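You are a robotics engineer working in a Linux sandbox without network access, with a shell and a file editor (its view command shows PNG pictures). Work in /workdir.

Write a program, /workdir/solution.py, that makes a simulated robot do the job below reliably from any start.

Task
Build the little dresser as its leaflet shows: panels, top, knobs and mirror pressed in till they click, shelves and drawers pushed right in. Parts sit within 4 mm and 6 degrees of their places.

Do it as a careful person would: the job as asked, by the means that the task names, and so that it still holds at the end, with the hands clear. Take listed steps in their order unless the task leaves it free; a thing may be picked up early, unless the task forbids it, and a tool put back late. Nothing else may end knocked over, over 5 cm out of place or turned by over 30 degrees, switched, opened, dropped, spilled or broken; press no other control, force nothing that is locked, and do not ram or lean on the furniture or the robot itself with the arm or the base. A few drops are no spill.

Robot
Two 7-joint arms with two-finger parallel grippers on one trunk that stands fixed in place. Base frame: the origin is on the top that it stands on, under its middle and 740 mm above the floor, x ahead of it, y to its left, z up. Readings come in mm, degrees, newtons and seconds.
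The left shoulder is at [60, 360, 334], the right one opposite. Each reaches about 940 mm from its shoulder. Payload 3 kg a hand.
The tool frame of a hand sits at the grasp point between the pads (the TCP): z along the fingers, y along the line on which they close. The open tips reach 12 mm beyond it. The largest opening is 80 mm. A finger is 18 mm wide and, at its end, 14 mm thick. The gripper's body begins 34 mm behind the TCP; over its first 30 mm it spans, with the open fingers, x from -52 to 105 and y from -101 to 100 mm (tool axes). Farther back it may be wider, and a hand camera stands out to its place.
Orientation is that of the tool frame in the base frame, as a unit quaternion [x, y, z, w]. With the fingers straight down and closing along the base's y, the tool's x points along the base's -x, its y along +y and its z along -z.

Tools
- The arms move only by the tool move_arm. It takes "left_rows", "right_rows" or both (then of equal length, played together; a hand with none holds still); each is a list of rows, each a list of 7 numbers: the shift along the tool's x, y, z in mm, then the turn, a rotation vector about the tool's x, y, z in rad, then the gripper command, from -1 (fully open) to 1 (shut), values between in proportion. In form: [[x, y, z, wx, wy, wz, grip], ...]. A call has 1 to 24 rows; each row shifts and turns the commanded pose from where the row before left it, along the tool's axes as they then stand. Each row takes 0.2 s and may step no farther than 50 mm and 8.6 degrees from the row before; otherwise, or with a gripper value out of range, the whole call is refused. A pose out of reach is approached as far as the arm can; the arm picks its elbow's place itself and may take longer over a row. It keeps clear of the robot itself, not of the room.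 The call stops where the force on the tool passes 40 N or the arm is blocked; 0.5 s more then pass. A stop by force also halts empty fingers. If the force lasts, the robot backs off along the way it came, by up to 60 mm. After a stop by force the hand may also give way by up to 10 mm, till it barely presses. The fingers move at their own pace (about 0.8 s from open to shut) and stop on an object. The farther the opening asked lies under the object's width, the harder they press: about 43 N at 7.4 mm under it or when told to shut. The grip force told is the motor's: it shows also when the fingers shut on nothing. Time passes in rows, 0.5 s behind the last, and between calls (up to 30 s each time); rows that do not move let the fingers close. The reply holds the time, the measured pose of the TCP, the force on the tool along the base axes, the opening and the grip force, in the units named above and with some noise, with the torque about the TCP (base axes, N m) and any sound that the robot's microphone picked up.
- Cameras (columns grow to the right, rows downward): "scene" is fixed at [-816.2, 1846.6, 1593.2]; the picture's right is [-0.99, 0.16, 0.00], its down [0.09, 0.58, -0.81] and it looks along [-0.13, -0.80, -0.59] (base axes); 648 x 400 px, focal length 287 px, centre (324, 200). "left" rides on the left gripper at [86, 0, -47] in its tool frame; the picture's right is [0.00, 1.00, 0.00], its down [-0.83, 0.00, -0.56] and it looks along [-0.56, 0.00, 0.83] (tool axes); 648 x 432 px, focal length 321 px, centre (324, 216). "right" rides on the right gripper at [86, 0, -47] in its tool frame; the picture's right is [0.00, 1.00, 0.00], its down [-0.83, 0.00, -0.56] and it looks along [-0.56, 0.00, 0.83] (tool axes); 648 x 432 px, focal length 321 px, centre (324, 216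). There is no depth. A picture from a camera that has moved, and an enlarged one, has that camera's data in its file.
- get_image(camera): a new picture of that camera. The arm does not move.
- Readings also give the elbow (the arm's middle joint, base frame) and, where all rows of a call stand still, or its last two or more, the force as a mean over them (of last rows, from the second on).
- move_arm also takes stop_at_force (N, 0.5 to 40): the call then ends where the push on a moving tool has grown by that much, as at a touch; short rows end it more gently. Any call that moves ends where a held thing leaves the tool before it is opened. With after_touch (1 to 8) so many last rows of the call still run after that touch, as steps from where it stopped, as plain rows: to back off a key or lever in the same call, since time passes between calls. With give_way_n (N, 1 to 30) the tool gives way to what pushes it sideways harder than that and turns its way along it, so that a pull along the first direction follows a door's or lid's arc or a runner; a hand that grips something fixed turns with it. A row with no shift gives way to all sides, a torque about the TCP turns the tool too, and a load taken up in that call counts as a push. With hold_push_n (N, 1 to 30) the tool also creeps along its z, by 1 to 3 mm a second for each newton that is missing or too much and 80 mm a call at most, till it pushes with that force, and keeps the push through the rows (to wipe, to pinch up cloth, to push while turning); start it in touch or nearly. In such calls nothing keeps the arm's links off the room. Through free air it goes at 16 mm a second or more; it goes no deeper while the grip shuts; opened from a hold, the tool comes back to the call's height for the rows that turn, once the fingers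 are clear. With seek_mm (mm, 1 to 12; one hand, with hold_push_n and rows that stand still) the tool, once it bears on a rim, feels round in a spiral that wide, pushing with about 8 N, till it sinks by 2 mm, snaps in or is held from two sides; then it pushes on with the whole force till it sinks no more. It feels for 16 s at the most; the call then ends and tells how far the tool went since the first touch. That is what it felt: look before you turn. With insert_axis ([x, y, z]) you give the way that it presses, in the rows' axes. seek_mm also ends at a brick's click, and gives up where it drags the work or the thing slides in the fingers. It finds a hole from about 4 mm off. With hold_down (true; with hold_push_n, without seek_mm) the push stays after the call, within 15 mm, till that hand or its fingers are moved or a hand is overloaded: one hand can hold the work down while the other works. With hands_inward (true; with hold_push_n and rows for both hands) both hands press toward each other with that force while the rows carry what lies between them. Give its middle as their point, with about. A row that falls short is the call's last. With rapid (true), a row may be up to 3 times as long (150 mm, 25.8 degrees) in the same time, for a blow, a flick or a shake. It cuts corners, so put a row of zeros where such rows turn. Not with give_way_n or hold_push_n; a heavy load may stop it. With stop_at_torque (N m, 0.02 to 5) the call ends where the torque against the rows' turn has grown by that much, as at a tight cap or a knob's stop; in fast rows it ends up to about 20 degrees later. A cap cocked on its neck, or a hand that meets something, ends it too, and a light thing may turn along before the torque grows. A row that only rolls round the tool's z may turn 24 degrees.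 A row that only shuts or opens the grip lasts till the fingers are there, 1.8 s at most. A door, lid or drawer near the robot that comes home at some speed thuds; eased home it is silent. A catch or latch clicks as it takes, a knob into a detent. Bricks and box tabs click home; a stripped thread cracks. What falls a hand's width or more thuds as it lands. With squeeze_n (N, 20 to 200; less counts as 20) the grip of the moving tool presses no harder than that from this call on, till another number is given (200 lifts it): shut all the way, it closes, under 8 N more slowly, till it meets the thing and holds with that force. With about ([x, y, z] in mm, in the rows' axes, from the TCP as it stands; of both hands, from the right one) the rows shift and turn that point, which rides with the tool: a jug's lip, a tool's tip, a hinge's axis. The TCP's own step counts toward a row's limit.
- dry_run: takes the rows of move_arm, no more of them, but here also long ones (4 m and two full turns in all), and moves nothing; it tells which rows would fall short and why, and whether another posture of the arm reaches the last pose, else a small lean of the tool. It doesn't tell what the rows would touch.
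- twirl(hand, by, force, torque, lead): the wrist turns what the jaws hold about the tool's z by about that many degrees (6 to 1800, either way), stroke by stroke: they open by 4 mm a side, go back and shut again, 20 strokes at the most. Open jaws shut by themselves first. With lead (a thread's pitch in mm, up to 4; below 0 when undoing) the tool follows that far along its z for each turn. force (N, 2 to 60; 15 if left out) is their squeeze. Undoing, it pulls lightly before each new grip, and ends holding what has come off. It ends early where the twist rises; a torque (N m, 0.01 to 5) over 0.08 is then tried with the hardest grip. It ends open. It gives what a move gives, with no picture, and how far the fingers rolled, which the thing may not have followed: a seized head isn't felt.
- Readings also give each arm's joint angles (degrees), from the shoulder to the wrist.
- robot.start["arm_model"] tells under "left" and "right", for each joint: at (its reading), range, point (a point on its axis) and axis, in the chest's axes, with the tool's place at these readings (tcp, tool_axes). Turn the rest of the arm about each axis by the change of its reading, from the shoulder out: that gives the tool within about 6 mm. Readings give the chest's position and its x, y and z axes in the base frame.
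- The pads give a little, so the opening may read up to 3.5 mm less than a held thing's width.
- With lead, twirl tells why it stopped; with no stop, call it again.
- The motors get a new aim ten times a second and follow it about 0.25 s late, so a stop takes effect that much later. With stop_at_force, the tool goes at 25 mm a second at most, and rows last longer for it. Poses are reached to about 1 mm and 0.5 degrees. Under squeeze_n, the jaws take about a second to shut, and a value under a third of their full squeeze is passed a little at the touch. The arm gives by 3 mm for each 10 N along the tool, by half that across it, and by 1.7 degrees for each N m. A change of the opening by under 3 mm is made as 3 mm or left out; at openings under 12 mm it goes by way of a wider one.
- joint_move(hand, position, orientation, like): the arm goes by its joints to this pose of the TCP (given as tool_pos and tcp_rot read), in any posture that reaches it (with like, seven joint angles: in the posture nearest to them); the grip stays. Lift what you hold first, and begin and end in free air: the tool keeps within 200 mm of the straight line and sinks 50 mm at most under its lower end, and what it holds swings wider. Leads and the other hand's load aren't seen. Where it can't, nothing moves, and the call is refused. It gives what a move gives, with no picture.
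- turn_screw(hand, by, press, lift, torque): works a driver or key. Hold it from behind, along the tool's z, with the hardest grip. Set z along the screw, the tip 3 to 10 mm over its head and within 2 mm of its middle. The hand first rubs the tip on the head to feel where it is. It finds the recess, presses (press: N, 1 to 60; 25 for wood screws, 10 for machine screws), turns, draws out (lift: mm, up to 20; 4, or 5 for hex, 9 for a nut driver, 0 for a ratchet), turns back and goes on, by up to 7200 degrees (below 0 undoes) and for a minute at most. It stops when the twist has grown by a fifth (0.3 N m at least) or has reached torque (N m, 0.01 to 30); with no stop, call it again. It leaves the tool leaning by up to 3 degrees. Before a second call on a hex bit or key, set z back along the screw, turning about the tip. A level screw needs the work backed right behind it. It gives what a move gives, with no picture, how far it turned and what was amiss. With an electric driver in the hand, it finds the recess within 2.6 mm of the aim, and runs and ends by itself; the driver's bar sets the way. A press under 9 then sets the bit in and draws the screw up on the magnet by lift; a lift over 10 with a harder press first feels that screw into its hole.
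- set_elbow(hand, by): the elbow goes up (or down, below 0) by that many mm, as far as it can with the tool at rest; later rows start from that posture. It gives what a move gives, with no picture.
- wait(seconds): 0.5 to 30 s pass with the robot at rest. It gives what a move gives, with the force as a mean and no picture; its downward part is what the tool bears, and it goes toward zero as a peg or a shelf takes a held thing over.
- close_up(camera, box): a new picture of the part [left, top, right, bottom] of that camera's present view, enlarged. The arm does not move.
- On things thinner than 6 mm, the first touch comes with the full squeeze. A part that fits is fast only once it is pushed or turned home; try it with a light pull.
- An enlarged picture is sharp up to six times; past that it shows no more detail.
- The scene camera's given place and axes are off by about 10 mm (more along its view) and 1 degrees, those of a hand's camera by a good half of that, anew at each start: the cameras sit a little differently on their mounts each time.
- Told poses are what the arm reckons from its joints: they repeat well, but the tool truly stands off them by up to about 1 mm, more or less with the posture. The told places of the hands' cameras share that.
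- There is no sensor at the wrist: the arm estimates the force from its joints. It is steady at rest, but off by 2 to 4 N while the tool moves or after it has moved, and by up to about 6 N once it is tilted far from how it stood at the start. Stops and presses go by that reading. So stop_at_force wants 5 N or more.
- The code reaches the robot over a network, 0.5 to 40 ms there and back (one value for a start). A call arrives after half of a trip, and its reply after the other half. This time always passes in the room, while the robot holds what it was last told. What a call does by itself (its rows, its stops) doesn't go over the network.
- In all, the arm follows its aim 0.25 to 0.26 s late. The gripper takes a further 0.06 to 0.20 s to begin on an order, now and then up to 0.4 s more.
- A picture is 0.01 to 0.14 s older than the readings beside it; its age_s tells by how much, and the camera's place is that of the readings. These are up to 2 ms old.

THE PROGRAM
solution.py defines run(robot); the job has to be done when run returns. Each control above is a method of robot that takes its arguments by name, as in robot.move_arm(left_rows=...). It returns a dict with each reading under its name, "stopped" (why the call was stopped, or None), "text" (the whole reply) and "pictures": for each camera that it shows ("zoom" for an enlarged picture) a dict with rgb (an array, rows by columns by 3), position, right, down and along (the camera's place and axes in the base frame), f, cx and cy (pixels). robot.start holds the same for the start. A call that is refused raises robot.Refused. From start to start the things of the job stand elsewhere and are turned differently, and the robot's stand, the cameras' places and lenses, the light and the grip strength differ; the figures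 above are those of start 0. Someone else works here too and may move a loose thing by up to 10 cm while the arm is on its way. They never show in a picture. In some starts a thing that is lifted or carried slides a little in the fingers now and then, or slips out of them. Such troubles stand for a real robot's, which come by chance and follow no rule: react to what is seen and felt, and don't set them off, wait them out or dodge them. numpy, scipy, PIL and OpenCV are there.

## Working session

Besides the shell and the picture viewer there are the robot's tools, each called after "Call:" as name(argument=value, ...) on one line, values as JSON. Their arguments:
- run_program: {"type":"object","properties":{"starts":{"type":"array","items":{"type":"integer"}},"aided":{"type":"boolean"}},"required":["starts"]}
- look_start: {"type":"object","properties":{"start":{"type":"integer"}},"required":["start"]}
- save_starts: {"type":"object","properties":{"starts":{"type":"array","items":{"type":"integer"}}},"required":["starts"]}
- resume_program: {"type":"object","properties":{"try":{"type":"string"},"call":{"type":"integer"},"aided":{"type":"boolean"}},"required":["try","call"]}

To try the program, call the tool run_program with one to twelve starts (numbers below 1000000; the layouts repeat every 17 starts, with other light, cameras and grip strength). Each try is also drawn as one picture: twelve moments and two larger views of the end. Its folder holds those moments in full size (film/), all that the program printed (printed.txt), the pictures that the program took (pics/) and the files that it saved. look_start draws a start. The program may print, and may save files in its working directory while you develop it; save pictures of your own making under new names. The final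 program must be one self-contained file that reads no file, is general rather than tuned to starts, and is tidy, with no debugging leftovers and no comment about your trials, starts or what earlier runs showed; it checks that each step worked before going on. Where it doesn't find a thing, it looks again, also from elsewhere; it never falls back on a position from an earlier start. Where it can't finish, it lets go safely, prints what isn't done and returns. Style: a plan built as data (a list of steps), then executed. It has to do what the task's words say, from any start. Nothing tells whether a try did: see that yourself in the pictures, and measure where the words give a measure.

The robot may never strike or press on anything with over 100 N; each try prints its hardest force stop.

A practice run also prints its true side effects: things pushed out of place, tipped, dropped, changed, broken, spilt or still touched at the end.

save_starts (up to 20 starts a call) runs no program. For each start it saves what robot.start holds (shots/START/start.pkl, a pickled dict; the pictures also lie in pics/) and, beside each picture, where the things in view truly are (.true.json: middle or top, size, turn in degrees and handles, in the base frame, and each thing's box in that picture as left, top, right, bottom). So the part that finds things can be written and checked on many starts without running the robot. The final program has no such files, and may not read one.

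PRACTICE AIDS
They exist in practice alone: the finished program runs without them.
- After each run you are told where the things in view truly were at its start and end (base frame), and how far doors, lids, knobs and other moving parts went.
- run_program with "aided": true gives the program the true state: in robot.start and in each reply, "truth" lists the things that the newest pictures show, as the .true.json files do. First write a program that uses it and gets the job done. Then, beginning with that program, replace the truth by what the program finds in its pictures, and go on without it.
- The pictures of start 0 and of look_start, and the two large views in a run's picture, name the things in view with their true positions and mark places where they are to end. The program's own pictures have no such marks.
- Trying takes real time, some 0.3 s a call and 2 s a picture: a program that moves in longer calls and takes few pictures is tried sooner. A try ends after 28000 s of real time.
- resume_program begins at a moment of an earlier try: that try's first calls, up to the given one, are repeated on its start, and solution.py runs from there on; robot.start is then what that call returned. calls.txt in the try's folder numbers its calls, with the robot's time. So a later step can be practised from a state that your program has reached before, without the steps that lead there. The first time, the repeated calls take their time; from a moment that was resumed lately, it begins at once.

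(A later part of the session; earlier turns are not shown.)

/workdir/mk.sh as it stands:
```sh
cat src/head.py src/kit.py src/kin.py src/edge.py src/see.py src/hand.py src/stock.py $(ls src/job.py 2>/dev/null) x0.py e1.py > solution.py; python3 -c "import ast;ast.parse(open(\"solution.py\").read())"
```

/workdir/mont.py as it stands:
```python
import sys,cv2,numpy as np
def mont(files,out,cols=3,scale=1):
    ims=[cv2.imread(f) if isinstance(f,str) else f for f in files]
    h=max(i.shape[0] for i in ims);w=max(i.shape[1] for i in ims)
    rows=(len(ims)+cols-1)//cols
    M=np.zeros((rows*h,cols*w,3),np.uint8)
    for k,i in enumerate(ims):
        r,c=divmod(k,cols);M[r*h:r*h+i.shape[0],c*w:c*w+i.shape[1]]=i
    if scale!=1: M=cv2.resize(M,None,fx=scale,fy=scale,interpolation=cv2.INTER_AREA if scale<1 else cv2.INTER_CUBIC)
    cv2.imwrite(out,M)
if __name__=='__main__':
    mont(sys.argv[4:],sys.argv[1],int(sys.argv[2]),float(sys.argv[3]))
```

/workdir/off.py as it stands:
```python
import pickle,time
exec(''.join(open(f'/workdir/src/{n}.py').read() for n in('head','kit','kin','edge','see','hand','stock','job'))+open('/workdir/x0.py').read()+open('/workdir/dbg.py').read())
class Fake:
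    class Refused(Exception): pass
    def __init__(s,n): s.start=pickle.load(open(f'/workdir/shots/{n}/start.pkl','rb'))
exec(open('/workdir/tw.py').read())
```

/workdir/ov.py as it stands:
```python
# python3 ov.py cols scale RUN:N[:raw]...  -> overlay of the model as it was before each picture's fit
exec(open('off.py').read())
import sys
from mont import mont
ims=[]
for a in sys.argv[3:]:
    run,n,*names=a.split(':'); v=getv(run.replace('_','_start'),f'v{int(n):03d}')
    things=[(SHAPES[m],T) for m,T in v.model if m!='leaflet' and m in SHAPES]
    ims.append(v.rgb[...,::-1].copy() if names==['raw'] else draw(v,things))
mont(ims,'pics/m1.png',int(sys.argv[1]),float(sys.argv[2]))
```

```bash
cd /workdir && cut -c1-200 runs/096_start156/log.txt; echo; cut -c1-160 runs/097_start150/log.txt; ls runs/096_start156/; timeout 100 python3 ov.py 3 0.7 096_156:1 096_156:2 096_156:3 096_156:1:raw 096_156:2:raw 096_156:3:raw
```

```text
== 18 see that the drawers are still in
  pic 1
measure plinth 0.70 [0.0 1.0 0.2 0.1 -0.0 -0.2]
front 0.39 0.28 0.71 0.61 14.02
front 0.41 0.27 0.61 0.45 4.80
front 0.89 0.62 0.89 0.61 0.74
close left [-0.5 -66.0 103.1] [380.7 -8.7 130.3 -150.3 42.4 62.2]
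  pic 2
measure plinth 0.68 [-0.4 -0.2 0.0 0.0 0.0 -0.1]
front 0.72 0.52 0.69 0.50 0.57
front 0.79 0.67 0.79 0.67 0.46
front 0.89 0.65 0.89 0.65 0.81
close left [-0.4 -56.8 61.2] [372.4 -4.1 88.4 -150.2 42.5 62.2]
  pic 3
measure plinth 0.72 [-1.0 -0.2 -0.0 0.0 0.0 -1.0]
front 0.74 0.54 0.76 0.55 0.50
front 0.86 0.69 0.85 0.69 0.51
front 0.87 0.67 0.87 0.67 0.84
done 18 True clock 1864.60 cpu 4.52
== 19 stand clear
done 19 True clock 1870.60 cpu 0.24

== 11 push drawer 3 in
  pic 1
adjust drawer 0.86 [3.1 0.9 6.8 0.1 -0.0 1.0]
measure plinth 0.71 [0.3 0.4 0.3 0.1 -0.0 -0.2]
adjust drawer 0.86 [-0.4 0.2 -0.2 0.0 0.1 0.2]
  STOP 932.30 stopped in row 10 (right hand): the force on the tool changed by as much as was asked; the commanded pose now lies on the row's li 8 [44.9 15.9 8.
  press 7.45 1.90
  press 7.45 6.50
  STOP 936.50 stopped in row 2 (right hand): the force on the tool changed by as much as was asked; the commanded pose now lies on the row's lin 8 [44.5 15.8 8.
  press 5.75 0.00
  press 4.25 -0.40
  press 3.15 -0.70
  press 1.35 -1.10
  press 0.65 0.50
  press 0.55 4.30
  press 0.55 9.20
pushed -0.45 []
  pic 2
adjust drawer 0.86 [-3.7 -3.2 0.0 -0.1 0.0 -1.2]
done 11 True clock 945.00 cpu 0.97
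calls.txt
film
film.png
log.txt
pics
printed.txt
solution.py
state19.pkl
state20.pkl
v001.pkl
v002.pkl
v003.pkl
```

View /workdir/pics/m1.png

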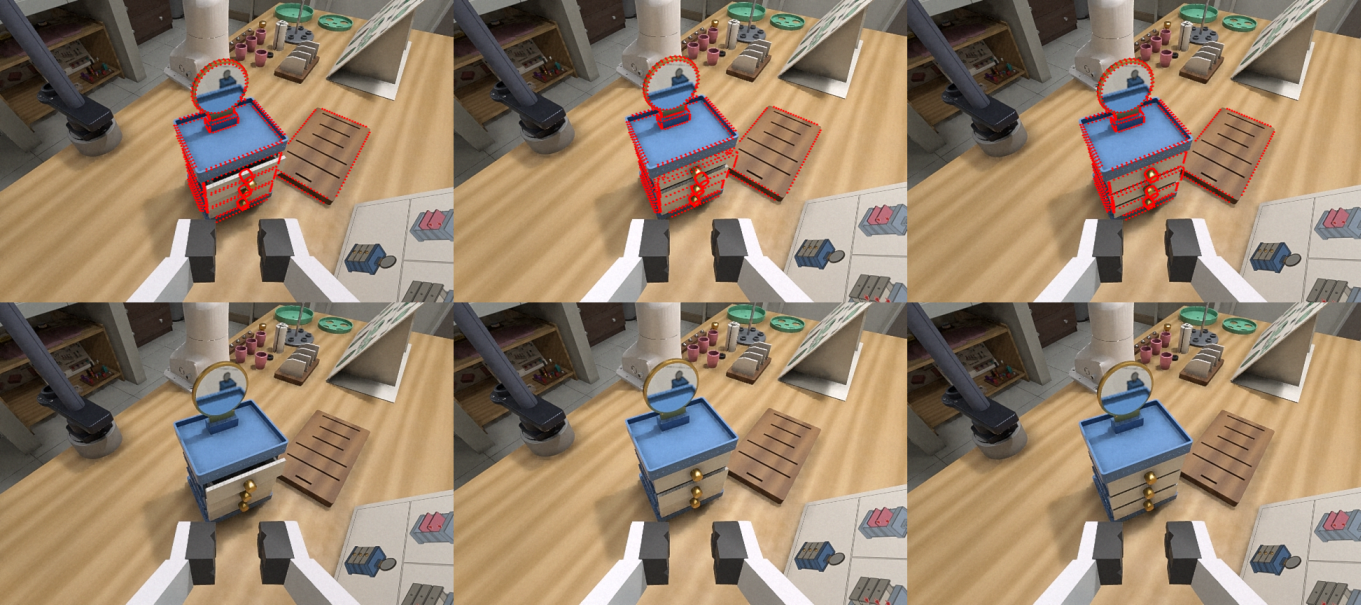

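```bash
cd /workdir && grep -n "STOP" runs/095_start156/log.txt | grep -v "row[0-9]*r\|as much as was asked" | cut -c1-260; echo '{"last":99}' > cfg.json; sh mk.sh; cp -r src src_097
```

```text
133:  STOP 311.70 stopped in row 4 (right hand): the force on the tool passed its limit at 40 N (); the commande 20 [49.8 4.0 16.0 138.9 -2.5 37.2 71.0] [260.6 86.9 181.1 5.0 179.6 -0.2] [1.1 -0.1 0.2]
272:  STOP 790.10 stopped (right hand): the held thing left the tool; the commanded pose is now the measured one None
424:  STOP 1271.60 stopped (left hand): the held thing left the tool; the commanded pose is now the measured one None
572:  STOP 1778.50 stopped in row 2 (right hand): it sank and bears again, or is held from two sides; the commanded pose is now the measured one None [37.2 8.1 23.8 122.5 -2.7 67.8 -175.7] [300.6 68.2 229.9 148.3 82.8 -22.9] [-0.2 -0.9 5.9]
```

Call:
run_program(starts=[162,163,164,165,166,167,168,169,170,171,172,173])

```text
start 162: the program ran to its end; ended at 1214 s after 1024 calls; force stops 0; side effects: none; picture: runs/098_start162/film.png
truly, at the start (base frame, mm): dresser plinth middle [247.0, 50.0, 9.0], turned -59.0 degrees; slide-in shelf middle [490.0, 270.0, 49.0], turned 6.0 degrees; slide-in shelf middle [494.0, 230.0, 49.0], turned 6.0 degrees; little drawer middle [263.0, -112.0, 19.0], turned 166.0 degrees; little drawer middle [415.0, -60.0, 19.0], turned 176.0 degrees; little drawer middle [238.0, -267.0, 19.0], turned 175.0 degrees; back panel middle [478.0, 393.0, 80.0], turned 6.0 degrees; side panel middle [482.0, 352.0, 80.0], turned -84.0 degrees; side panel middle [486.0, 311.0, 80.0], turned -84.0 degrees; dresser top middle [305.0, 320.0, 14.0], turned -27.0 degrees; drawer knob middle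 [482.0, -201.0, 8.0], turned 120.0 degrees; round mirror middle [498.0, 189.0, 57.0], turned 6.0 degrees; panel block middle [488.0, 291.0, 10.0], turned -84.0 degrees; dresser leaflet middle [627.0, -95.0, 133.0], turned -88.0 degrees; dish divider middle [265.0, 495.0, 35.0], turned -180.0 degrees; dish divider middle [265.0, 535.0, 35.0], turned -180.0 degrees
truly, at the end (base frame, mm): dresser plinth middle [333.0, 100.0, 9.0], turned 90.0 degrees; little drawer middle [340.0, 100.0, 37.0], turned 90.0 degrees; little drawer middle [341.0, 100.0, 121.0], turned 90.0 degrees; little drawer middle [341.0, 101.0, 79.0], turned 90.0 degrees; back panel middle [289.0, 100.0, 79.0], turned 90.0 degrees; side panel middle [336.0, 159.0, 79.0], turned 90.0 degrees; side panel middle [335.0, 41.0, 79.0], turned -90.0 degrees; dresser top middle [333.0, 100.0, 154.0], turned 90.0 degrees; drawer knob middle [388.0, 100.0, 37.0], turned -90.0 degrees; drawer knob middle [388.0, 100.0, 121.0], turned -90.0 degrees; drawer knob middle [388.0, 100.0, 79.0], turned 90.0 degrees; round mirror middle [309.0, 100.0, 206.0], turned -90.0 degrees
press knob 2 in: no grip gets the knob to its place

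start 163: the program ran to its end; ended at 1297 s after 1069 calls; force stops 0; side effects: none; picture: runs/098_start163/film.png
truly, at the start (base frame, mm): dresser plinth middle [393.0, 31.0, 9.0], turned -24.0 degrees; slide-in shelf middle [493.0, 295.0, 49.0], turned -6.0 degrees; slide-in shelf middle [488.0, 254.0, 49.0], turned -6.0 degrees; little drawer middle [411.0, -113.0, 19.0], turned -179.0 degrees; back panel middle [506.0, 417.0, 80.0], turned -6.0 degrees; side panel middle [502.0, 377.0, 80.0], turned -96.0 degrees; side panel middle [497.0, 336.0, 80.0], turned -96.0 degrees; dresser top middle [305.0, 214.0, 14.0], turned 17.0 degrees; drawer knob middle [482.0, -268.0, 8.0], turned 122.0 degrees; round mirror middle [484.0, 214.0, 57.0], turned -6.0 degrees; dresser leaflet middle [623.0, -62.0, 133.0], turned -92.0 degrees; panel block middle [495.0, 316.0, 10.0], turned -96.0 degrees; knob block middle [420.0, -212.0, 9.0], turned -86.0 degrees; white corner tray middle [469.0, -440.0, 15.0], turned -90.0 degrees; dish divider middle [265.0, 495.0, 35.0], turned -180.0 degrees; dish divider middle [265.0, 535.0, 35.0], turned -180.0 degrees
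truly, at the end (base frame, mm): dresser plinth middle [427.0, 79.0, 9.0], turned 90.0 degrees; little drawer middle [436.0, 80.0, 121.0], turned 91.0 degrees; little drawer middle [436.0, 80.0, 79.0], turned 91.0 degrees; little drawer middle [435.0, 79.0, 37.0], turned 90.0 degrees; back panel middle [383.0, 79.0, 79.0], turned 90.0 degrees; side panel middle [431.0, 20.0, 79.0], turned -90.0 degrees; side panel middle [430.0, 138.0, 79.0], turned -90.0 degrees; dresser top middle [427.0, 79.0, 154.0], turned 91.0 degrees; drawer knob middle [484.0, 81.0, 79.0], turned -89.0 degrees; drawer knob middle [483.0, 80.0, 37.0], turned -90.0 degrees; drawer knob middle [484.0, 80.0, 121.0], turned -89.0 degrees; round mirror middle [403.0, 79.0, 206.0], turned -90.0 degrees
press knob 2 in: the knob is not between the fingers
press knob 2 in: the knob is not where it was
stand the dresser up: the plinth has shifted

start 164: the program ran to its end; ended at 1164 s after 1011 calls; force stops 0; side effects: none; picture: runs/098_start164/film.png
truly, at the start (base frame, mm): dresser plinth middle [425.0, 92.0, 9.0], turned 173.0 degrees; slide-in shelf middle [492.0, 293.0, 49.0], turned 10.0 degrees; slide-in shelf middle [499.0, 253.0, 49.0], turned 10.0 degrees; little drawer middle [166.0, 7.0, 19.0], turned -178.0 degrees; little drawer middle [441.0, -81.0, 19.0], turned 173.0 degrees; little drawer middle [184.0, -165.0, 19.0], turned -152.0 degrees; back panel middle [470.0, 414.0, 80.0], turned 10.0 degrees; side panel middle [477.0, 374.0, 80.0], turned -80.0 degrees; side panel middle [484.0, 334.0, 80.0], turned -80.0 degrees; dresser top middle [209.0, 195.0, 14.0], turned -72.0 degrees; round mirror middle [506.0, 213.0, 57.0], turned 10.0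 degrees; dresser leaflet middle [644.0, -65.0, 133.0], turned -90.0 degrees; panel block middle [488.0, 314.0, 10.0], turned -80.0 degrees; dish divider middle [265.0, 495.0, 35.0], turned -180.0 degrees; dish divider middle [265.0, 535.0, 35.0], turned -180.0 degrees; knob block middle [430.0, -230.0, 9.0], turned -90.0 degrees
truly, at the end (base frame, mm): dresser plinth middle [429.0, 79.0, 9.0], turned 91.0 degrees; little drawer middle [437.0, 80.0, 37.0], turned 91.0 degrees; little drawer middle [438.0, 79.0, 121.0], turned 91.0 degrees; little drawer middle [436.0, 79.0, 79.0], turned 91.0 degrees; back panel middle [385.0, 79.0, 79.0], turned -89.0 degrees; side panel middle [431.0, 138.0, 79.0], turned 90.0 degrees; side panel middle [433.0, 20.0, 79.0], turned -89.0 degrees; dresser top middle [429.0, 79.0, 154.0], turned 91.0 degrees; drawer knob middle [486.0, 79.0, 121.0], turned -89.0 degrees; drawer knob middle [484.0, 81.0, 37.0], turned -89.0 degrees; drawer knob middle [484.0, 80.0, 79.0], turned -89.0 degrees; round mirror middle [405.0, 79.0, 206.0], turned -89.0 degrees
press knob 2 in: the knob is not where it was

start 165: the program ran to its end; ended at 1352 s after 1108 calls; force stops 0; side effects: none; picture: runs/098_start165/film.png
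truly, at the start (base frame, mm): dresser plinth middle [308.0, 28.0, 9.0], turned -176.0 degrees; slide-in shelf middle [561.0, 278.0, 49.0], turned 10.0 degrees; slide-in shelf middle [568.0, 238.0, 49.0], turned 10.0 degrees; little drawer middle [265.0, -123.0, 19.0], turned 177.0 degrees; little drawer middle [444.0, -106.0, 19.0], turned 180.0 degrees; little drawer middle [220.0, -247.0, 19.0], turned -165.0 degrees; back panel middle [541.0, 400.0, 80.0], turned 10.0 degrees; side panel middle [548.0, 359.0, 80.0], turned -80.0 degrees; side panel middle [555.0, 319.0, 80.0], turned -80.0 degrees; dresser top middle [290.0, 281.0, 14.0], turned 31.0 degrees; round mirror middle [575.0, 198.0, 57.0], turned 10.0 degrees; dresser leaflet middle [631.0, -103.0, 133.0], turned -89.0 degrees; panel block middle [558.0, 299.0, 10.0], turned -80.0 degrees; knob block middle [424.0, -223.0, 9.0], turned -87.0 degrees; white corner tray middle [469.0, -440.0, 15.0], turned -90.0 degrees; dish divider middle [265.0, 495.0, 35.0], turned -180.0 degrees
truly, at the end (base frame, mm): dresser plinth middle [375.0, 81.0, 9.0], turned 91.0 degrees; little drawer middle [383.0, 82.0, 37.0], turned 91.0 degrees; little drawer middle [383.0, 82.0, 79.0], turned 91.0 degrees; little drawer middle [383.0, 81.0, 121.0], turned 91.0 degrees; back panel middle [331.0, 80.0, 79.0], turned -89.0 degrees; side panel middle [379.0, 22.0, 79.0], turned 91.0 degrees; dresser top middle [375.0, 81.0, 154.0], turned 91.0 degrees; drawer knob middle [431.0, 82.0, 37.0], turned 91.0 degrees; drawer knob middle [431.0, 82.0, 79.0], turned -89.0 degrees; drawer knob middle [431.0, 82.0, 121.0], turned -89.0 degrees; round mirror middle [351.0, 80.0, 206.0], turned 91.0 degrees
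press the top on: something keeps the fingers from the top
press the top on: the top is not where it was
push drawer 2 in: the left arm does not get there

start 166: the program ran to its end; ended at 1555 s after 1252 calls; force stops 0; side effects: none; picture: runs/098_start166/film.png
truly, at the start (base frame, mm): dresser plinth middle [427.0, 76.0, 9.0], turned -165.0 degrees; slide-in shelf middle [403.0, 280.0, 49.0], turned -14.0 degrees; slide-in shelf middle [394.0, 240.0, 49.0], turned -14.0 degrees; little drawer middle [250.0, -77.0, 19.0], turned 153.0 degrees; little drawer middle [421.0, -67.0, 19.0], turned 173.0 degrees; little drawer middle [181.0, -214.0, 19.0], turned -179.0 degrees; back panel middle [432.0, 399.0, 80.0], turned -14.0 degrees; side panel middle [423.0, 359.0, 80.0], turned -104.0 degrees; side panel middle [413.0, 319.0, 80.0], turned -104.0 degrees; dresser top middle [164.0, 99.0, 14.0], turned 44.0 degrees; drawer knob middle [377.0, -310.0, 8.0], turned -33.0 degrees; drawer knob middle [513.0, -268.0, 8.0], turned -162.0 degrees; round mirror middle [384.0, 200.0, 57.0], turned -14.0 degrees; dresser leaflet middle [644.0, -65.0, 133.0], turned -90.0 degrees; knob block middle [423.0, -221.0, 9.0], turned -88.0 degrees; panel block middle [408.0, 299.0, 10.0], turned -104.0 degrees
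truly, at the end (base frame, mm): dresser plinth middle [399.0, 61.0, 9.0], turned 150.0 degrees; slide-in shelf middle [401.0, 64.0, 58.0], turned -30.0 degrees; little drawer middle [403.0, 68.0, 79.0], turned 150.0 degrees; little drawer middle [403.0, 67.0, 37.0], turned 150.0 degrees; little drawer middle [403.0, 68.0, 121.0], turned 150.0 degrees; back panel middle [377.0, 22.0, 79.0], turned -30.0 degrees; side panel middle [350.0, 93.0, 79.0], turned 150.0 degrees; side panel middle [452.0, 33.0, 79.0], turned -30.0 degrees; dresser top middle [399.0, 61.0, 154.0], turned 150.0 degrees; drawer knob middle [427.0, 109.0, 79.0], turned -30.0 degrees; drawer knob middle [427.0, 109.0, 121.0], turned -30.0 degrees; drawer knob middle [428.0, 108.0, 37.0], turned -30.0 degrees; round mirror middle [387.0, 40.0, 206.0], turned -30.0 degrees
push drawer 3 in: the drawer is not where it was
press knob 2 in: the right arm was stopped on its way
press knob 2 in: the knob is not where it was
stand the dresser up: the plinth has shifted
press the mirror in: no grip gets the mirror to its place

start 167: the program ran to its end; ended at 1336 s after 1101 calls; force stops 0; side effects: none; picture: runs/098_start167/film.png
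truly, at the start (base frame, mm): dresser plinth middle [397.0, 52.0, 9.0], turned 29.0 degrees; slide-in shelf middle [413.0, 264.0, 49.0], turned 0.0 degrees; slide-in shelf middle [413.0, 223.0, 49.0], turned 0.0 degrees; little drawer middle [214.0, -21.0, 19.0], turned -168.0 degrees; little drawer middle [436.0, -129.0, 19.0], turned -169.0 degrees; little drawer middle [262.0, -183.0, 19.0], turned 176.0 degrees; back panel middle [412.0, 387.0, 80.0], turned 0.0 degrees; side panel middle [412.0, 346.0, 80.0], turned -90.0 degrees; side panel middle [412.0, 305.0, 80.0], turned -90.0 degrees; dresser top middle [128.0, 184.0, 14.0], turned -25.0 degrees; round mirror middle [413.0, 182.0, 57.0], turned 0.0 degrees; dresser leaflet middle [640.0, -5.0, 133.0], turned -89.0 degrees; panel block middle [412.0, 285.0, 10.0], turned -90.0 degrees; dish divider middle [265.0, 495.0, 35.0], turned -180.0 degrees; knob block middle [444.0, -241.0, 9.0], turned -101.0 degrees; dish divider middle [265.0, 535.0, 35.0], turned -180.0 degrees
truly, at the end (base frame, mm): dresser plinth middle [400.0, 40.0, 9.0], turned -30.0 degrees; little drawer middle [397.0, 33.0, 121.0], turned -30.0 degrees; little drawer middle [396.0, 34.0, 79.0], turned -30.0 degrees; little drawer middle [397.0, 33.0, 37.0], turned -30.0 degrees; back panel middle [422.0, 78.0, 79.0], turned -30.0 degrees; side panel middle [450.0, 8.0, 79.0], turned 150.0 degrees; side panel middle [348.0, 67.0, 79.0], turned -30.0 degrees; dresser top middle [400.0, 40.0, 154.0], turned -30.0 degrees; drawer knob middle [373.0, -8.0, 37.0], turned 150.0 degrees; drawer knob middle [373.0, -8.0, 79.0], turned 150.0 degrees; drawer knob middle [373.0, -8.0, 121.0], turned -30.0 degrees; round mirror middle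 [412.0, 61.0, 206.0], turned -30.0 degrees
press knob 3 in: no grip gets the knob to its place
press the mirror in: no grip gets the mirror to its place

start 168: the program ran to its end; ended at 1221 s after 1036 calls; force stops 0; side effects: none; picture: runs/098_start168/film.png
truly, at the start (base frame, mm): dresser plinth middle [283.0, 78.0, 9.0], turned -69.0 degrees; slide-in shelf middle [555.0, 281.0, 49.0], turned 16.0 degrees; slide-in shelf middle [566.0, 241.0, 49.0], turned 16.0 degrees; little drawer middle [383.0, -80.0, 19.0], turned -171.0 degrees; back panel middle [522.0, 399.0, 80.0], turned 16.0 degrees; side panel middle [533.0, 359.0, 80.0], turned -74.0 degrees; side panel middle [544.0, 320.0, 80.0], turned -74.0 degrees; dresser top middle [336.0, 258.0, 14.0], turned 11.0 degrees; round mirror middle [577.0, 202.0, 57.0], turned 16.0 degrees; dresser leaflet middle [624.0, -64.0, 133.0], turned -89.0 degrees; panel block middle [550.0, 300.0, 10.0], turned -74.0 degrees; knob block middle [420.0, -227.0, 9.0], turned -94.0 degrees; dish divider middle [265.0, 495.0, 35.0], turned -180.0 degrees; dish divider middle [265.0, 535.0, 35.0], turned -180.0 degrees; dish divider middle [265.0, 575.0, 35.0], turned -180.0 degrees
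truly, at the end (base frame, mm): dresser plinth middle [352.0, 99.0, 9.0], turned 89.0 degrees; little drawer middle [360.0, 100.0, 121.0], turned 89.0 degrees; little drawer middle [360.0, 99.0, 37.0], turned 89.0 degrees; little drawer middle [360.0, 99.0, 79.0], turned 89.0 degrees; back panel middle [308.0, 100.0, 79.0], turned 89.0 degrees; side panel middle [354.0, 40.0, 79.0], turned -91.0 degrees; side panel middle [356.0, 158.0, 79.0], turned -91.0 degrees; dresser top middle [352.0, 99.0, 154.0], turned 89.0 degrees; drawer knob middle [408.0, 98.0, 79.0], turned -91.0 degrees; drawer knob middle [408.0, 99.0, 121.0], turned -91.0 degrees; drawer knob middle [408.0, 98.0, 37.0], turned -91.0 degrees; round mirror middle [328.0, 99.0, 206.0], turned 89.0 degrees

start 169: the program ran to its end; ended at 1166 s after 987 calls; force stops 0; side effects: none; picture: runs/098_start169/film.png
truly, at the start (base frame, mm): dresser plinth middle [398.0, 364.0, 9.0], turned 48.0 degrees; slide-in shelf middle [520.0, 578.0, 49.0], turned 9.0 degrees; slide-in shelf middle [527.0, 538.0, 49.0], turned 9.0 degrees; little drawer middle [196.0, 232.0, 19.0], turned -145.0 degrees; little drawer middle [354.0, 188.0, 19.0], turned 177.0 degrees; back panel middle [500.0, 700.0, 80.0], turned 9.0 degrees; side panel middle [507.0, 659.0, 80.0], turned -81.0 degrees; side panel middle [514.0, 619.0, 80.0], turned -81.0 degrees; dresser top middle [219.0, 574.0, 14.0], turned -9.0 degrees; round mirror middle [534.0, 497.0, 57.0], turned 9.0 degrees; dish divider middle [265.0, 795.0, 35.0], turned -180.0 degrees; brush cup middle [155.0, 807.0, 23.0], turned -90.0 degrees; dish divider middle [265.0, 835.0, 35.0], turned -180.0 degrees; dish divider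 middle [265.0, 875.0, 35.0], turned -180.0 degrees; brush cup middle [80.0, 807.0, 23.0], turned -90.0 degrees; divider block middle [265.0, 855.0, 9.0], turned -90.0 degrees
truly, at the end (base frame, mm): dresser plinth middle [244.0, 680.0, 9.0], turned -104.0 degrees; little drawer middle [237.0, 681.0, 79.0], turned -104.0 degrees; little drawer middle [237.0, 682.0, 121.0], turned -104.0 degrees; little drawer middle [237.0, 682.0, 37.0], turned -104.0 degrees; back panel middle [287.0, 669.0, 79.0], turned -104.0 degrees; side panel middle [227.0, 623.0, 79.0], turned 76.0 degrees; side panel middle [256.0, 737.0, 79.0], turned 76.0 degrees; dresser top middle [244.0, 680.0, 154.0], turned -104.0 degrees; drawer knob middle [191.0, 693.0, 79.0], turned -105.0 degrees; drawer knob middle [191.0, 694.0, 37.0], turned 76.0 degrees; drawer knob middle [191.0, 693.0, 121.0], turned 76.0 degrees; round mirror middle [268.0, 674.0, 206.0], turned 76.0 degrees

start 170: the program ran to its end; ended at 1318 s after 1106 calls; force stops 0; side effects: none; picture: runs/098_start170/film.png
truly, at the start (base frame, mm): dresser plinth middle [429.0, 23.0, 9.0], turned 161.0 degrees; slide-in shelf middle [532.0, 281.0, 49.0], turned 1.0 degrees; slide-in shelf middle [533.0, 240.0, 49.0], turned 1.0 degrees; little drawer middle [414.0, -116.0, 19.0], turned -180.0 degrees; little drawer middle [226.0, -234.0, 19.0], turned -146.0 degrees; back panel middle [530.0, 404.0, 80.0], turned 1.0 degrees; side panel middle [531.0, 363.0, 80.0], turned -89.0 degrees; side panel middle [532.0, 322.0, 80.0], turned -89.0 degrees; dresser top middle [257.0, 296.0, 14.0], turned 28.0 degrees; drawer knob middle [505.0, -195.0, 8.0], turned -91.0 degrees; round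 mirror middle [533.0, 199.0, 57.0], turned 1.0 degrees; panel block middle [532.0, 302.0, 10.0], turned -89.0 degrees; dresser leaflet middle [646.0, -58.0, 133.0], turned -90.0 degrees; knob block middle [425.0, -219.0, 9.0], turned -72.0 degrees; dish divider middle [265.0, 495.0, 35.0], turned -180.0 degrees; dish divider middle [265.0, 535.0, 35.0], turned -180.0 degrees
truly, at the end (base frame, mm): dresser plinth middle [436.0, 43.0, 9.0], turned 75.0 degrees; little drawer middle [443.0, 41.0, 121.0], turned 75.0 degrees; little drawer middle [443.0, 40.0, 79.0], turned 75.0 degrees; little drawer middle [443.0, 40.0, 37.0], turned 75.0 degrees; back panel middle [393.0, 54.0, 79.0], turned -105.0 degrees; side panel middle [423.0, -15.0, 79.0], turned -105.0 degrees; side panel middle [454.0, 99.0, 79.0], turned 75.0 degrees; dresser top middle [436.0, 43.0, 154.0], turned 75.0 degrees; drawer knob middle [489.0, 28.0, 79.0], turned 75.0 degrees; drawer knob middle [489.0, 27.0, 37.0], turned 79.0 degrees; drawer knob middle [489.0, 29.0, 121.0], turned -105.0 degrees; round mirror middle [412.0, 49.0, 206.0], turned -105.0 degrees
push drawer 3 in: the right arm does not get there
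press knob 3 in: the knob is not where it was
press knob 3 in: the knob is not between the fingers
press knob 3 in: the knob is not where it was

start 171: the program ran to its end; ended at 1190 s after 979 calls; force stops 0; side effects: none; picture: runs/098_start171/film.png
truly, at the start (base frame, mm): dresser plinth middle [408.0, 26.0, 9.0], turned -28.0 degrees; slide-in shelf middle [530.0, 276.0, 49.0], turned -13.0 degrees; slide-in shelf middle [520.0, 236.0, 49.0], turned -13.0 degrees; little drawer middle [226.0, -45.0, 19.0], turned 151.0 degrees; little drawer middle [420.0, -149.0, 19.0], turned 171.0 degrees; little drawer middle [216.0, -212.0, 19.0], turned 163.0 degrees; back panel middle [559.0, 395.0, 80.0], turned -13.0 degrees; side panel middle [549.0, 355.0, 80.0], turned -103.0 degrees; side panel middle [539.0, 316.0, 80.0], turned -103.0 degrees; dresser top middle [362.0, 309.0, 14.0], turned 87.0 degrees; drawer knob middle [377.0, -242.0, 20.0], turned -89.0 degrees; round mirror middle [511.0, 196.0, 57.0], turned -13.0 degrees; dresser leaflet middle [644.0, -65.0, 133.0], turned -90.0 degrees; panel block middle [535.0, 296.0, 10.0], turned -103.0 degrees; knob block middle [426.0, -241.0, 9.0], turned -89.0 degrees; dish divider middle [265.0, 495.0, 35.0], turned -180.0 degrees
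truly, at the end (base frame, mm): dresser plinth middle [416.0, 94.0, 9.0], turned 150.0 degrees; little drawer middle [421.0, 101.0, 121.0], turned 150.0 degrees; little drawer middle [421.0, 100.0, 79.0], turned 150.0 degrees; little drawer middle [421.0, 100.0, 37.0], turned 150.0 degrees; back panel middle [394.0, 56.0, 79.0], turned -30.0 degrees; side panel middle [468.0, 67.0, 79.0], turned -31.0 degrees; side panel middle [367.0, 127.0, 79.0], turned -30.0 degrees; dresser top middle [416.0, 94.0, 154.0], turned 150.0 degrees; drawer knob middle [445.0, 142.0, 37.0], turned -30.0 degrees; drawer knob middle [445.0, 142.0, 79.0], turned -30.0 degrees; drawer knob middle [445.0, 142.0, 121.0], turned -30.0 degrees; round mirror middle [404.0, 73.0, 206.0], turned -30.0 degrees
press the back panel in: the left hand did not get where it should
press the back panel in: the back is not where it was
push drawer 2 in: the drawer does not come down on the table
push drawer 3 in: the right arm does not get there

start 172: the program ran to its end; ended at 1310 s after 1078 calls; force stops 0; side effects: none; picture: runs/098_start172/film.png
truly, at the start (base frame, mm): dresser plinth middle [301.0, 79.0, 9.0], turned 1.0 degrees; slide-in shelf middle [512.0, 288.0, 49.0], turned 19.0 degrees; slide-in shelf middle [526.0, 250.0, 49.0], turned 19.0 degrees; little drawer middle [430.0, -75.0, 19.0], turned 177.0 degrees; little drawer middle [237.0, -247.0, 19.0], turned 170.0 degrees; back panel middle [471.0, 404.0, 80.0], turned 19.0 degrees; side panel middle [485.0, 366.0, 80.0], turned -71.0 degrees; side panel middle [499.0, 327.0, 80.0], turned -71.0 degrees; dresser top middle [302.0, 274.0, 14.0], turned 79.0 degrees; drawer knob middle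 [468.0, -234.0, 8.0], turned 145.0 degrees; round mirror middle [539.0, 211.0, 57.0], turned 19.0 degrees; dresser leaflet middle [620.0, -88.0, 133.0], turned -91.0 degrees; knob block middle [422.0, -205.0, 9.0], turned -83.0 degrees; panel block middle [505.0, 308.0, 10.0], turned -71.0 degrees; dish divider middle [265.0, 495.0, 35.0], turned -180.0 degrees; dish divider middle [265.0, 535.0, 35.0], turned -180.0 degrees
truly, at the end (base frame, mm): dresser plinth middle [354.0, 79.0, 9.0], turned 90.0 degrees; little drawer middle [361.0, 79.0, 79.0], turned 90.0 degrees; little drawer middle [362.0, 80.0, 121.0], turned 89.0 degrees; little drawer middle [361.0, 79.0, 37.0], turned 90.0 degrees; back panel middle [310.0, 80.0, 79.0], turned -90.0 degrees; side panel middle [357.0, 138.0, 79.0], turned -90.0 degrees; side panel middle [356.0, 20.0, 79.0], turned -90.0 degrees; dresser top middle [354.0, 79.0, 154.0], turned 90.0 degrees; drawer knob middle [409.0, 78.0, 79.0], turned -90.0 degrees; drawer knob middle [409.0, 79.0, 37.0], turned -90.0 degrees; drawer knob middle [409.0, 80.0, 121.0], turned -90.0 degrees; round mirror middle [330.0, 79.0, 206.0], turned -90.0 degrees
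press the top on: the top is not between the fingers
press the top on: the top is not where it was
press knob 3 in: no grip gets the knob to its place

start 173: the program ran to its end; ended at 1226 s after 1017 calls; force stops 0; side effects: none; picture: runs/098_start173/film.png
truly, at the start (base frame, mm): dresser plinth middle [233.0, 89.0, 9.0], turned -98.0 degrees; slide-in shelf middle [446.0, 232.0, 49.0], turned -4.0 degrees; slide-in shelf middle [443.0, 191.0, 49.0], turned -4.0 degrees; little drawer middle [200.0, -77.0, 19.0], turned -175.0 degrees; little drawer middle [442.0, -45.0, 19.0], turned 166.0 degrees; little drawer middle [210.0, -226.0, 19.0], turned -152.0 degrees; back panel middle [455.0, 355.0, 80.0], turned -4.0 degrees; side panel middle [452.0, 314.0, 80.0], turned -94.0 degrees; side panel middle [449.0, 273.0, 80.0], turned -94.0 degrees; dresser top middle [278.0, 279.0, 14.0], turned -78.0 degrees; drawer knob middle [463.0, -270.0, 8.0], turned -90.0 degrees; round mirror middle [440.0, 150.0, 57.0], turned -4.0 degrees; dresser leaflet middle [641.0, -51.0, 133.0], turned -89.0 degrees; panel block middle [447.0, 253.0, 10.0], turned -94.0 degrees; knob block middle [430.0, -230.0, 9.0], turned -90.0 degrees; dish divider middle [265.0, 495.0, 35.0], turned -180.0 degrees
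truly, at the end (base frame, mm): dresser plinth middle [336.0, 61.0, 9.0], turned 75.0 degrees; little drawer middle [344.0, 59.0, 121.0], turned 75.0 degrees; little drawer middle [344.0, 60.0, 79.0], turned 75.0 degrees; little drawer middle [344.0, 60.0, 37.0], turned 75.0 degrees; back panel middle [294.0, 73.0, 79.0], turned 75.0 degrees; side panel middle [355.0, 117.0, 79.0], turned 75.0 degrees; dresser top middle [336.0, 61.0, 154.0], turned 75.0 degrees; drawer knob middle [390.0, 47.0, 37.0], turned -105.0 degrees; drawer knob middle [390.0, 47.0, 121.0], turned -105.0 degrees; drawer knob middle [390.0, 47.0, 79.0], turned 75.0 degrees; round mirror middle [313.0, 68.0, 206.0], turned 75.0 degrees
```

```bash
cd /workdir; sed -n 122,145p runs/095_start156/log.txt | cut -c1-200; for n in 163 164 166; do grep "^front\|^close" runs/098_start$n/log.txt | tr '\n' '|'; echo; done; grep -l "passed its limit" runs/0[89]*/log.txt
```

```text
  press 6.73 18.40
  press 6.53 19.90
in 0.27 ['heard: snap']
done 4 True clock 278.30 cpu 1.50
== 5 stand the dresser where there is room
TROUBLE there is no room to lay the dresser down
TROUBLE there is no room to lay the dresser down
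carry plinth right 9.59 [0.0 24.0 168.0 -127.3 127.3 0.0] [320.0 40.0 0.0 0.0 0.0 75.0]
  pic 42
measure plinth 0.85 [0.5 0.5 0.5 -0.0 0.0 0.1]
grip plinth right 45.90 [0.2 0.1 0.5 0.1 -0.3 -0.2]
  STOP 311.70 stopped in row 4 (right hand): the force on the tool passed its limit at 40 N (); the commande 20 [49.8 4.0 16.0 138.9 -2.5 37.2 71.0] [260.6 86.9 181.1 5.0 179.6 -0.2] [1.1 -0.1 0.2]
LOST plinth 0.00 ['heard: snap', 'heard: snap']
TROUBLE the plinth is not where it was
  pic 43
  pic 44
  pic 45
  pic 46
again plinth [230.7 92.2 0.0] 4 0.81 581.97 [234.6 89.6 0.3 0.0 0.0 -94.6]
carry plinth right 10.59 [0.0 24.0 168.0 -127.3 -127.3 -0.0] [340.0 60.0 0.0 0.0 0.0 75.0]
  pic 47
measure plinth 0.88 [0.2 -0.1 0.3 0.0 0.0 -0.0]
grip plinth right 45.90 [-0.3 -0.3 0.6 -0.0 -0.1 -0.0]
  pic 48
front 0.77 0.57 0.82 0.60 1.78|front 0.68 0.57 0.70 0.59 1.96|front 0.86 0.69 0.86 0.69 0.91|front 0.80 0.58 0.84 0.61 1.53|front 0.81 0.65 0.85 0.68 1.81|front 0.81 0.65 0.82 0.66 1.12|
front 0.74 0.54 0.79 0.57 1.77|front 0.81 0.65 0.81 0.65 0.72|front 0.84 0.68 0.84 0.68 0.30|front 0.75 0.54 0.77 0.59 1.64|front 0.71 0.57 0.66 0.55 3.33|front 0.84 0.67 0.83 0.67 0.85|
front 0.74 0.54 0.79 0.58 1.73|front 0.77 0.62 0.78 0.63 1.14|front 0.88 0.71 0.88 0.71 0.73|front 0.79 0.57 0.81 0.59 0.95|front 0.74 0.60 0.75 0.60 0.59|front 0.86 0.69 0.86 0.69 0.33|
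runs/084_start97/log.txt
runs/095_start156/log.txt
```

```bash
cd /workdir && cat final.sh; cat src/head.py src/see.py
```

```text
# builds the final program from src/, without the log lines
cat src/head.py src/kit.py src/kin.py src/edge.py src/see.py src/hand.py src/stock.py src/job.py src/main.py | grep -v '^ *log(' > solution.py
python3 -c "import ast;ast.parse(open('solution.py').read())"; grep -n 'log(' solution.py | grep -v np.log; wc -l solution.py
import itertools
from collections import namedtuple
from contextlib import contextmanager, suppress
from functools import partial

import cv2
import numpy as np
from scipy import ndimage
from scipy.optimize import least_squares
from scipy.sparse.csgraph import dijkstra
from scipy.spatial.transform import Rotation as Rot


# ---------------------------------------------------------------- geometry

def unit(v):
    v = np.asarray(v, float)
    return v / np.linalg.norm(v, axis=-1, keepdims=True)


def pose(p=(0, 0, 0), R=np.eye(3)):
    T = np.eye(4)
    T[:3, :3], T[:3, 3] = R, p
    return T


def shift(x=0.0, y=0.0, z=0.0):
    return pose((x, y, z))


def turn(axis, degrees):
    return pose(R=Rot.from_euler(axis, degrees, degrees=True).as_matrix())


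def twist(v):
    """The pose of a shift (mm) and a rotation vector (degrees)."""
    return pose(v[:3], Rot.from_rotvec(v[3:6], degrees=True).as_matrix())


def untwist(T):
    return np.r_[T[:3, 3], Rot.from_matrix(T[:3, :3]).as_rotvec(degrees=True)]


def apply(T, points):
    return np.asarray(points, float) @ T[:3, :3].T + T[:3, 3]


inv = np.linalg.inv
HERE, DOWN = np.eye(4), turn("y", 180)


def level(T):
    """The place on the table under a frame, headed like its x axis."""
    return shift(*T[:2, 3]) @ turn("z", np.degrees(np.arctan2(T[1, 0], T[0, 0])))


def apart(A, B):
    return np.linalg.norm((A - B)[:3, 3])


def between(A, B, step=30.0, angle=8.0):
    """The poses after A up to B, in even steps of at most step mm and angle degrees."""
    spin = Rot.from_matrix(A[:3, :3].T @ B[:3, :3]).as_rotvec()
    d = B[:3, 3] - A[:3, 3]
    n = int(max(1, np.ceil(np.linalg.norm(d) / step), np.ceil(np.degrees(np.linalg.norm(spin)) / angle)))
    return [pose(A[:3, 3] + d * k / n, A[:3, :3] @ Rot.from_rotvec(spin * k / n).as_matrix()) for k in range(1, n + 1)]


def trace(poses, step=30.0, angle=8.0):
    """A polyline of poses, filled in."""
    return [poses[0]] + [T for A, B in zip(poses, poses[1:]) for T in between(A, B, step, angle)]


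def carried(Ts, points):
    """The points as they lie in each of the frames Ts."""
    Ts = np.asarray(Ts)
    return points @ Ts[:, :3, :3].transpose(0, 2, 1) + Ts[:, None, :3, 3]


class Trouble(Exception):
    """Something did not go as planned."""


class Cramped(Trouble):
    """There is no room for what has to be done or seen."""


class Bumped(Trouble):
    """An arm has met something on its way."""


class Unreachable(Trouble):
    """An arm does not get to a pose."""


# ---------------------------------------------------------------- finding things by their colour

def chroma(rgb):
    """Logarithms of red over green, of blue over green, and of green."""
    r, g, b = np.moveaxis(np.log(cv2.GaussianBlur(np.asarray(rgb, np.float32), (0, 0), 0.7) + 4), -1, 0)
    return np.dstack([r - g, b - g, g])


def table_tint(views):
    """The chroma of the table's wood, which fills most of these views."""
    c = np.vstack([chroma(view.rgb)[::4, ::4].reshape(-1, 3) for view in views])
    c = c[(c[:, 0] - c[:, 1] > 0.25) & (c[:, 1] < -0.1) & (c[:, 2] > 3.8)]
    return np.median(c, 0)


def colours(view):
    """How much each pixel is of each colour (0 to 1), judged against the table's wood. Where that glares, it is redder than it shows."""
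    red, blue, light = np.moveaxis(chroma(view.rgb) - view.tint, -1, 0)
    warm = red + 0.5 * blue
    over = lambda value, level, soft: np.clip(0.5 + (value - level) / soft, 0, 1).astype(np.float32)
    pale, cold = over(blue - 0.1 * light, 0.12, 0.06), over(blue - warm, 0.42, 0.1)
    glare = cv2.blur(view.rgb[..., 0], (3, 3)) > 243
    return {"wood": over(-np.abs(warm * ~(glare & (warm < 0))), -0.05, 0.03) * (1 - pale) * over(blue, -0.17, 0.06),
            "brown": over(warm, 0.055, 0.04) * over(-warm, -0.24, 0.1) * over(-blue, -0.24, 0.08) * over(blue, -0.2, 0.1),
            "white": pale * (1 - cold) * over(-np.abs(warm + 0.01), -0.07, 0.04) * over(light, -0.7, 0.3),
            "grey": pale,
            "blue": cold,
            "pink": over(warm, 0.24, 0.1) * over(blue, 0.15, 0.1),
            "gold": over(-blue, 0.16, 0.1) * over(-warm, -0.08, 0.06)}


def silhouettes(view, bodies, border):
    """The pixels that the bodies cover, with a border (mm) round them."""
    mask = np.zeros(view.rgb.shape[:2], np.uint8)
    for shape, T in bodies:
        for box in shape.boxes:
            corners = apply(T, list(itertools.product(*(box + [[-border], [border]]).T)))
            if apply(inv(view.T), corners)[:, 2].max() > 20:
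                cv2.fillConvexPoly(mask, cv2.convexHull(view.project(corners).clip(-9000, 9000).astype(np.int32)), 1)
    return mask > 0


class Chart:
    """The table from above, in square cells, as several views show it. The bodies known pass for bare table."""

    def __init__(self, views, low, high, cell, known=()):
        self.views, self.cell = views, cell
        self.x, self.y = np.meshgrid(*[np.arange(a, b, cell) for a, b in zip(low, high)], indexing="ij")
        self.steep = np.array([(1 + ((self.x - x) ** 2 + (self.y - y) ** 2) / z ** 2) ** -6 for x, y, z in (v.T[:3, 3] for v in views)])
        self.colours = [colours(view) for view in views]
        for view, shares in zip(views, self.colours):
            explained, blind = silhouettes(view, known, 4), silhouettes(view, view.blinds, 3)
            for name, share in shares.items():
                share[explained], share[blind] = 0.7 * (name == "wood"), np.nan

    def layer(self, names, z):
        """For each view, how much the cells at height z show of these colours; not a number where it does not see them."""
        layers = []
        for view, shares in zip(self.views, self.colours):
            pixels = view.project(np.dstack([self.x, self.y, np.full(self.x.shape, z)])).astype(np.float32)
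            share = sum(shares[name] for name in names.split()).clip(0, 1)
            layers.append(cv2.remap(share, pixels, None, cv2.INTER_LINEAR, borderValue=float("nan")))
        return np.array(layers)

    def vote(self, layers):
        """The mean of the views, the steep ones counting most; a half where none sees."""
        weights = np.where(np.isnan(layers), 0, self.steep)
        return ((weights * np.nan_to_num(layers)).sum(0) + 0.001) / (weights.sum(0) + 0.002)

    def footprints(self, names, heights):
        """From 1 where the column over a cell has these colours to -1 where it has not."""
        return 2 * np.min([self.vote(self.layer(names, z)) for z in heights], 0).astype(np.float32) - 1

    def match(self, patterns, yaws, count):
        """The best places (score, pose) for patterns: each colours, heights, and rectangles (x span, y span, sign) drawn in order."""
        patterns = [(self.footprints(names, heights), boxes) for names, heights, boxes in patterns]
        reach = int(max(np.hypot(np.abs(x).max(), np.abs(y).max()) for _, boxes in patterns for x, y, _ in boxes) / self.cell) + 1
        u, v = self.cell * np.mgrid[-reach:reach + 1, -reach:reach + 1]
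        best, turned = np.full(self.x.shape, -1.0), np.zeros(self.x.shape)
        for yaw in yaws:
            c, s = np.cos(np.radians(yaw)), np.sin(np.radians(yaw))
            score = 0
            for chart, boxes in patterns:
                kernel = np.zeros(u.shape, np.float32)
                for (x0, x1), (y0, y1), weight in boxes:
                    kernel[(c * u + s * v >= x0) & (c * u + s * v < x1) & (c * v - s * u >= y0) & (c * v - s * u < y1)] = weight
                for part in (kernel > 0, kernel < 0):
                    kernel[part] /= np.abs(kernel[part]).sum()
                score = score + cv2.filter2D(chart, -1, kernel / np.abs(kernel).sum(), borderType=cv2.BORDER_CONSTANT) / len(patterns)
            turned[score > best] = yaw
            best = np.maximum(best, score)
        peaks = np.argwhere(best == ndimage.maximum_filter(best, reach + 1))
        peaks = sorted(map(tuple, peaks), key=lambda k: -best[k])[:count]
        return [(best[k], shift(self.x[k], self.y[k]) @ turn("z", turned[k])) for k in peaks]


def patch(x, y, rim=12.0):
    """The pattern of a rectangle with something else round it."""
    return [((x[0] - rim, x[1] + rim), (y[0] - rim, y[1] + rim), -1), (x, y, 1)]



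# ---------------------------------------------------------------- finding a part in any attitude

def strays(view, alike):
    """How much each pixel has the colours in alike, and the pixels that the bodies listed there for their colour do not explain."""
    shares = colours(view)
    stray = sum(shares[name] * ~silhouettes(view, bodies + view.blinds, 4) for name, bodies in alike.items()) > 0.5
    return sum(shares[name] for name in alike).clip(0, 1), cv2.morphologyEx(stray.astype(np.uint8), cv2.MORPH_OPEN, np.ones((3, 3)))


def sight(view, pixel, bodies):
    """The ends of the last stretch of a pixel's line of sight, before it meets the table or one of the bodies."""
    heights = np.arange(0, 200, 10)
    floor = heights[hidden(view.T[:3, 3], np.array([view.meets(pixel, z + 25) for z in heights]), bodies).argmin()]
    return np.array([view.meets(pixel, floor + z) for z in (0, 130)])


def patches(view, alike, others, radius, is_clutter, place):
    """Lines of sight to where stray pixels off the clutter fill some of a disc of this radius; first those near a place."""
    stray, size = strays(view, alike)[1].astype(np.float32), radius * view.f / view.T[2, 3]
    pixels = np.argwhere(stray)
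    stray[tuple(pixels[is_clutter(view.meets(pixels[:, ::-1], 10))].T)] = 0
    share = cv2.GaussianBlur(stray, (0, 0), 0.5 * size)
    peaks = np.argwhere((share == ndimage.maximum_filter(share, int(2 * size))) & (share > 0.04))
    peaks = sorted(peaks, key=lambda k: np.linalg.norm(view.meets(k[::-1], 0)[:2] - place) / 700 - min(share[tuple(k)], 0.25))
    return [sight(view, k[::-1], others) for k in peaks]


def guesses(shape, views, alike, others, ends, chains=10):
    """Poses, between two points or so, in which a shape lies on pixels of its colours and covers the stray ones."""
    rng, middle, half = np.random.default_rng(0), shape.middle, shape.half
    points = rng.permutation(shape.skin(half.max() / 4) - middle)[:60]
    clues = []
    for view in views:
        share, stray = strays(view, alike)
        share = cv2.GaussianBlur(np.maximum(share, 0.4 * silhouettes(view, others + view.blinds, 0)).astype(np.float32), (0, 0), 2)
        pixels = rng.permutation(np.argwhere(stray)[:, ::-1])[:60]
        clues.append((view, np.pad(share, 1, constant_values=0.3), np.c_[(pixels - view.centre) / view.f, np.ones(len(pixels))] @ view.T[:3, :3].T))

    def merit(Ts):
        world = carried(Ts, points)
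        total = np.minimum(world[..., 2].min(1) + 1, 0) / 20
        for view, share, rays in clues:
            u, v = np.moveaxis(np.clip(view.project(world) + 1.5, 0, view.size + 1).astype(int), -1, 0)
            eye, along = (view.T[:3, 3] - Ts[:, :3, 3])[:, None] @ Ts[:, :3, :3], rays @ Ts[:, :3, :3] + 1e-9
            t0, t1 = (-half - 1 - eye) / along, (half + 1 - eye) / along
            total += (share[v, u].mean(1) + (np.minimum(t0, t1).max(2) < np.maximum(t0, t1).min(2)).sum(1) / max(len(rays), 1)) / len(clues)
        return total

    def scattered(Ts, size):
        steps = size * rng.normal(size=(len(Ts), 6)) * rng.uniform(size=(len(Ts), 6))
        Ts = Ts.copy()
        Ts[:, :3, 3] += steps[:, :3] * (half.max() / 2 + 8)
        Ts[:, :3, :3] = Ts[:, :3, :3] @ Rot.from_rotvec(0.8 * steps[:, 3:]).as_matrix()
        return Ts

    found = []
    for _ in range(chains):
        Ts = np.tile(HERE, (500, 1, 1))
        Ts[:, :3, :3], Ts[:, :3, 3] = Rot.from_quat(rng.normal(size=(500, 4))).as_matrix(), rng.permutation(np.linspace(*ends, 500))
        for size in np.geomspace(1, 0.05, 16):
            best = Ts[np.argsort(-merit(Ts))[:8]]
            Ts = np.vstack([best, scattered(np.repeat(best, 25, 0), size)])
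        found.append(best[0])
    kept = []
    for T in np.array(found)[np.argsort(-merit(np.array(found)))]:
        if not any(apart(T, other) < 6 and np.abs(np.diag(inv(other) @ T)).min() > 0.99 for other in kept):
            kept.append(T)
    return [T @ flip @ shift(*-middle) for T in kept[:5] for flip in (HERE, turn("x", 180), DOWN, turn("z", 180))]
```

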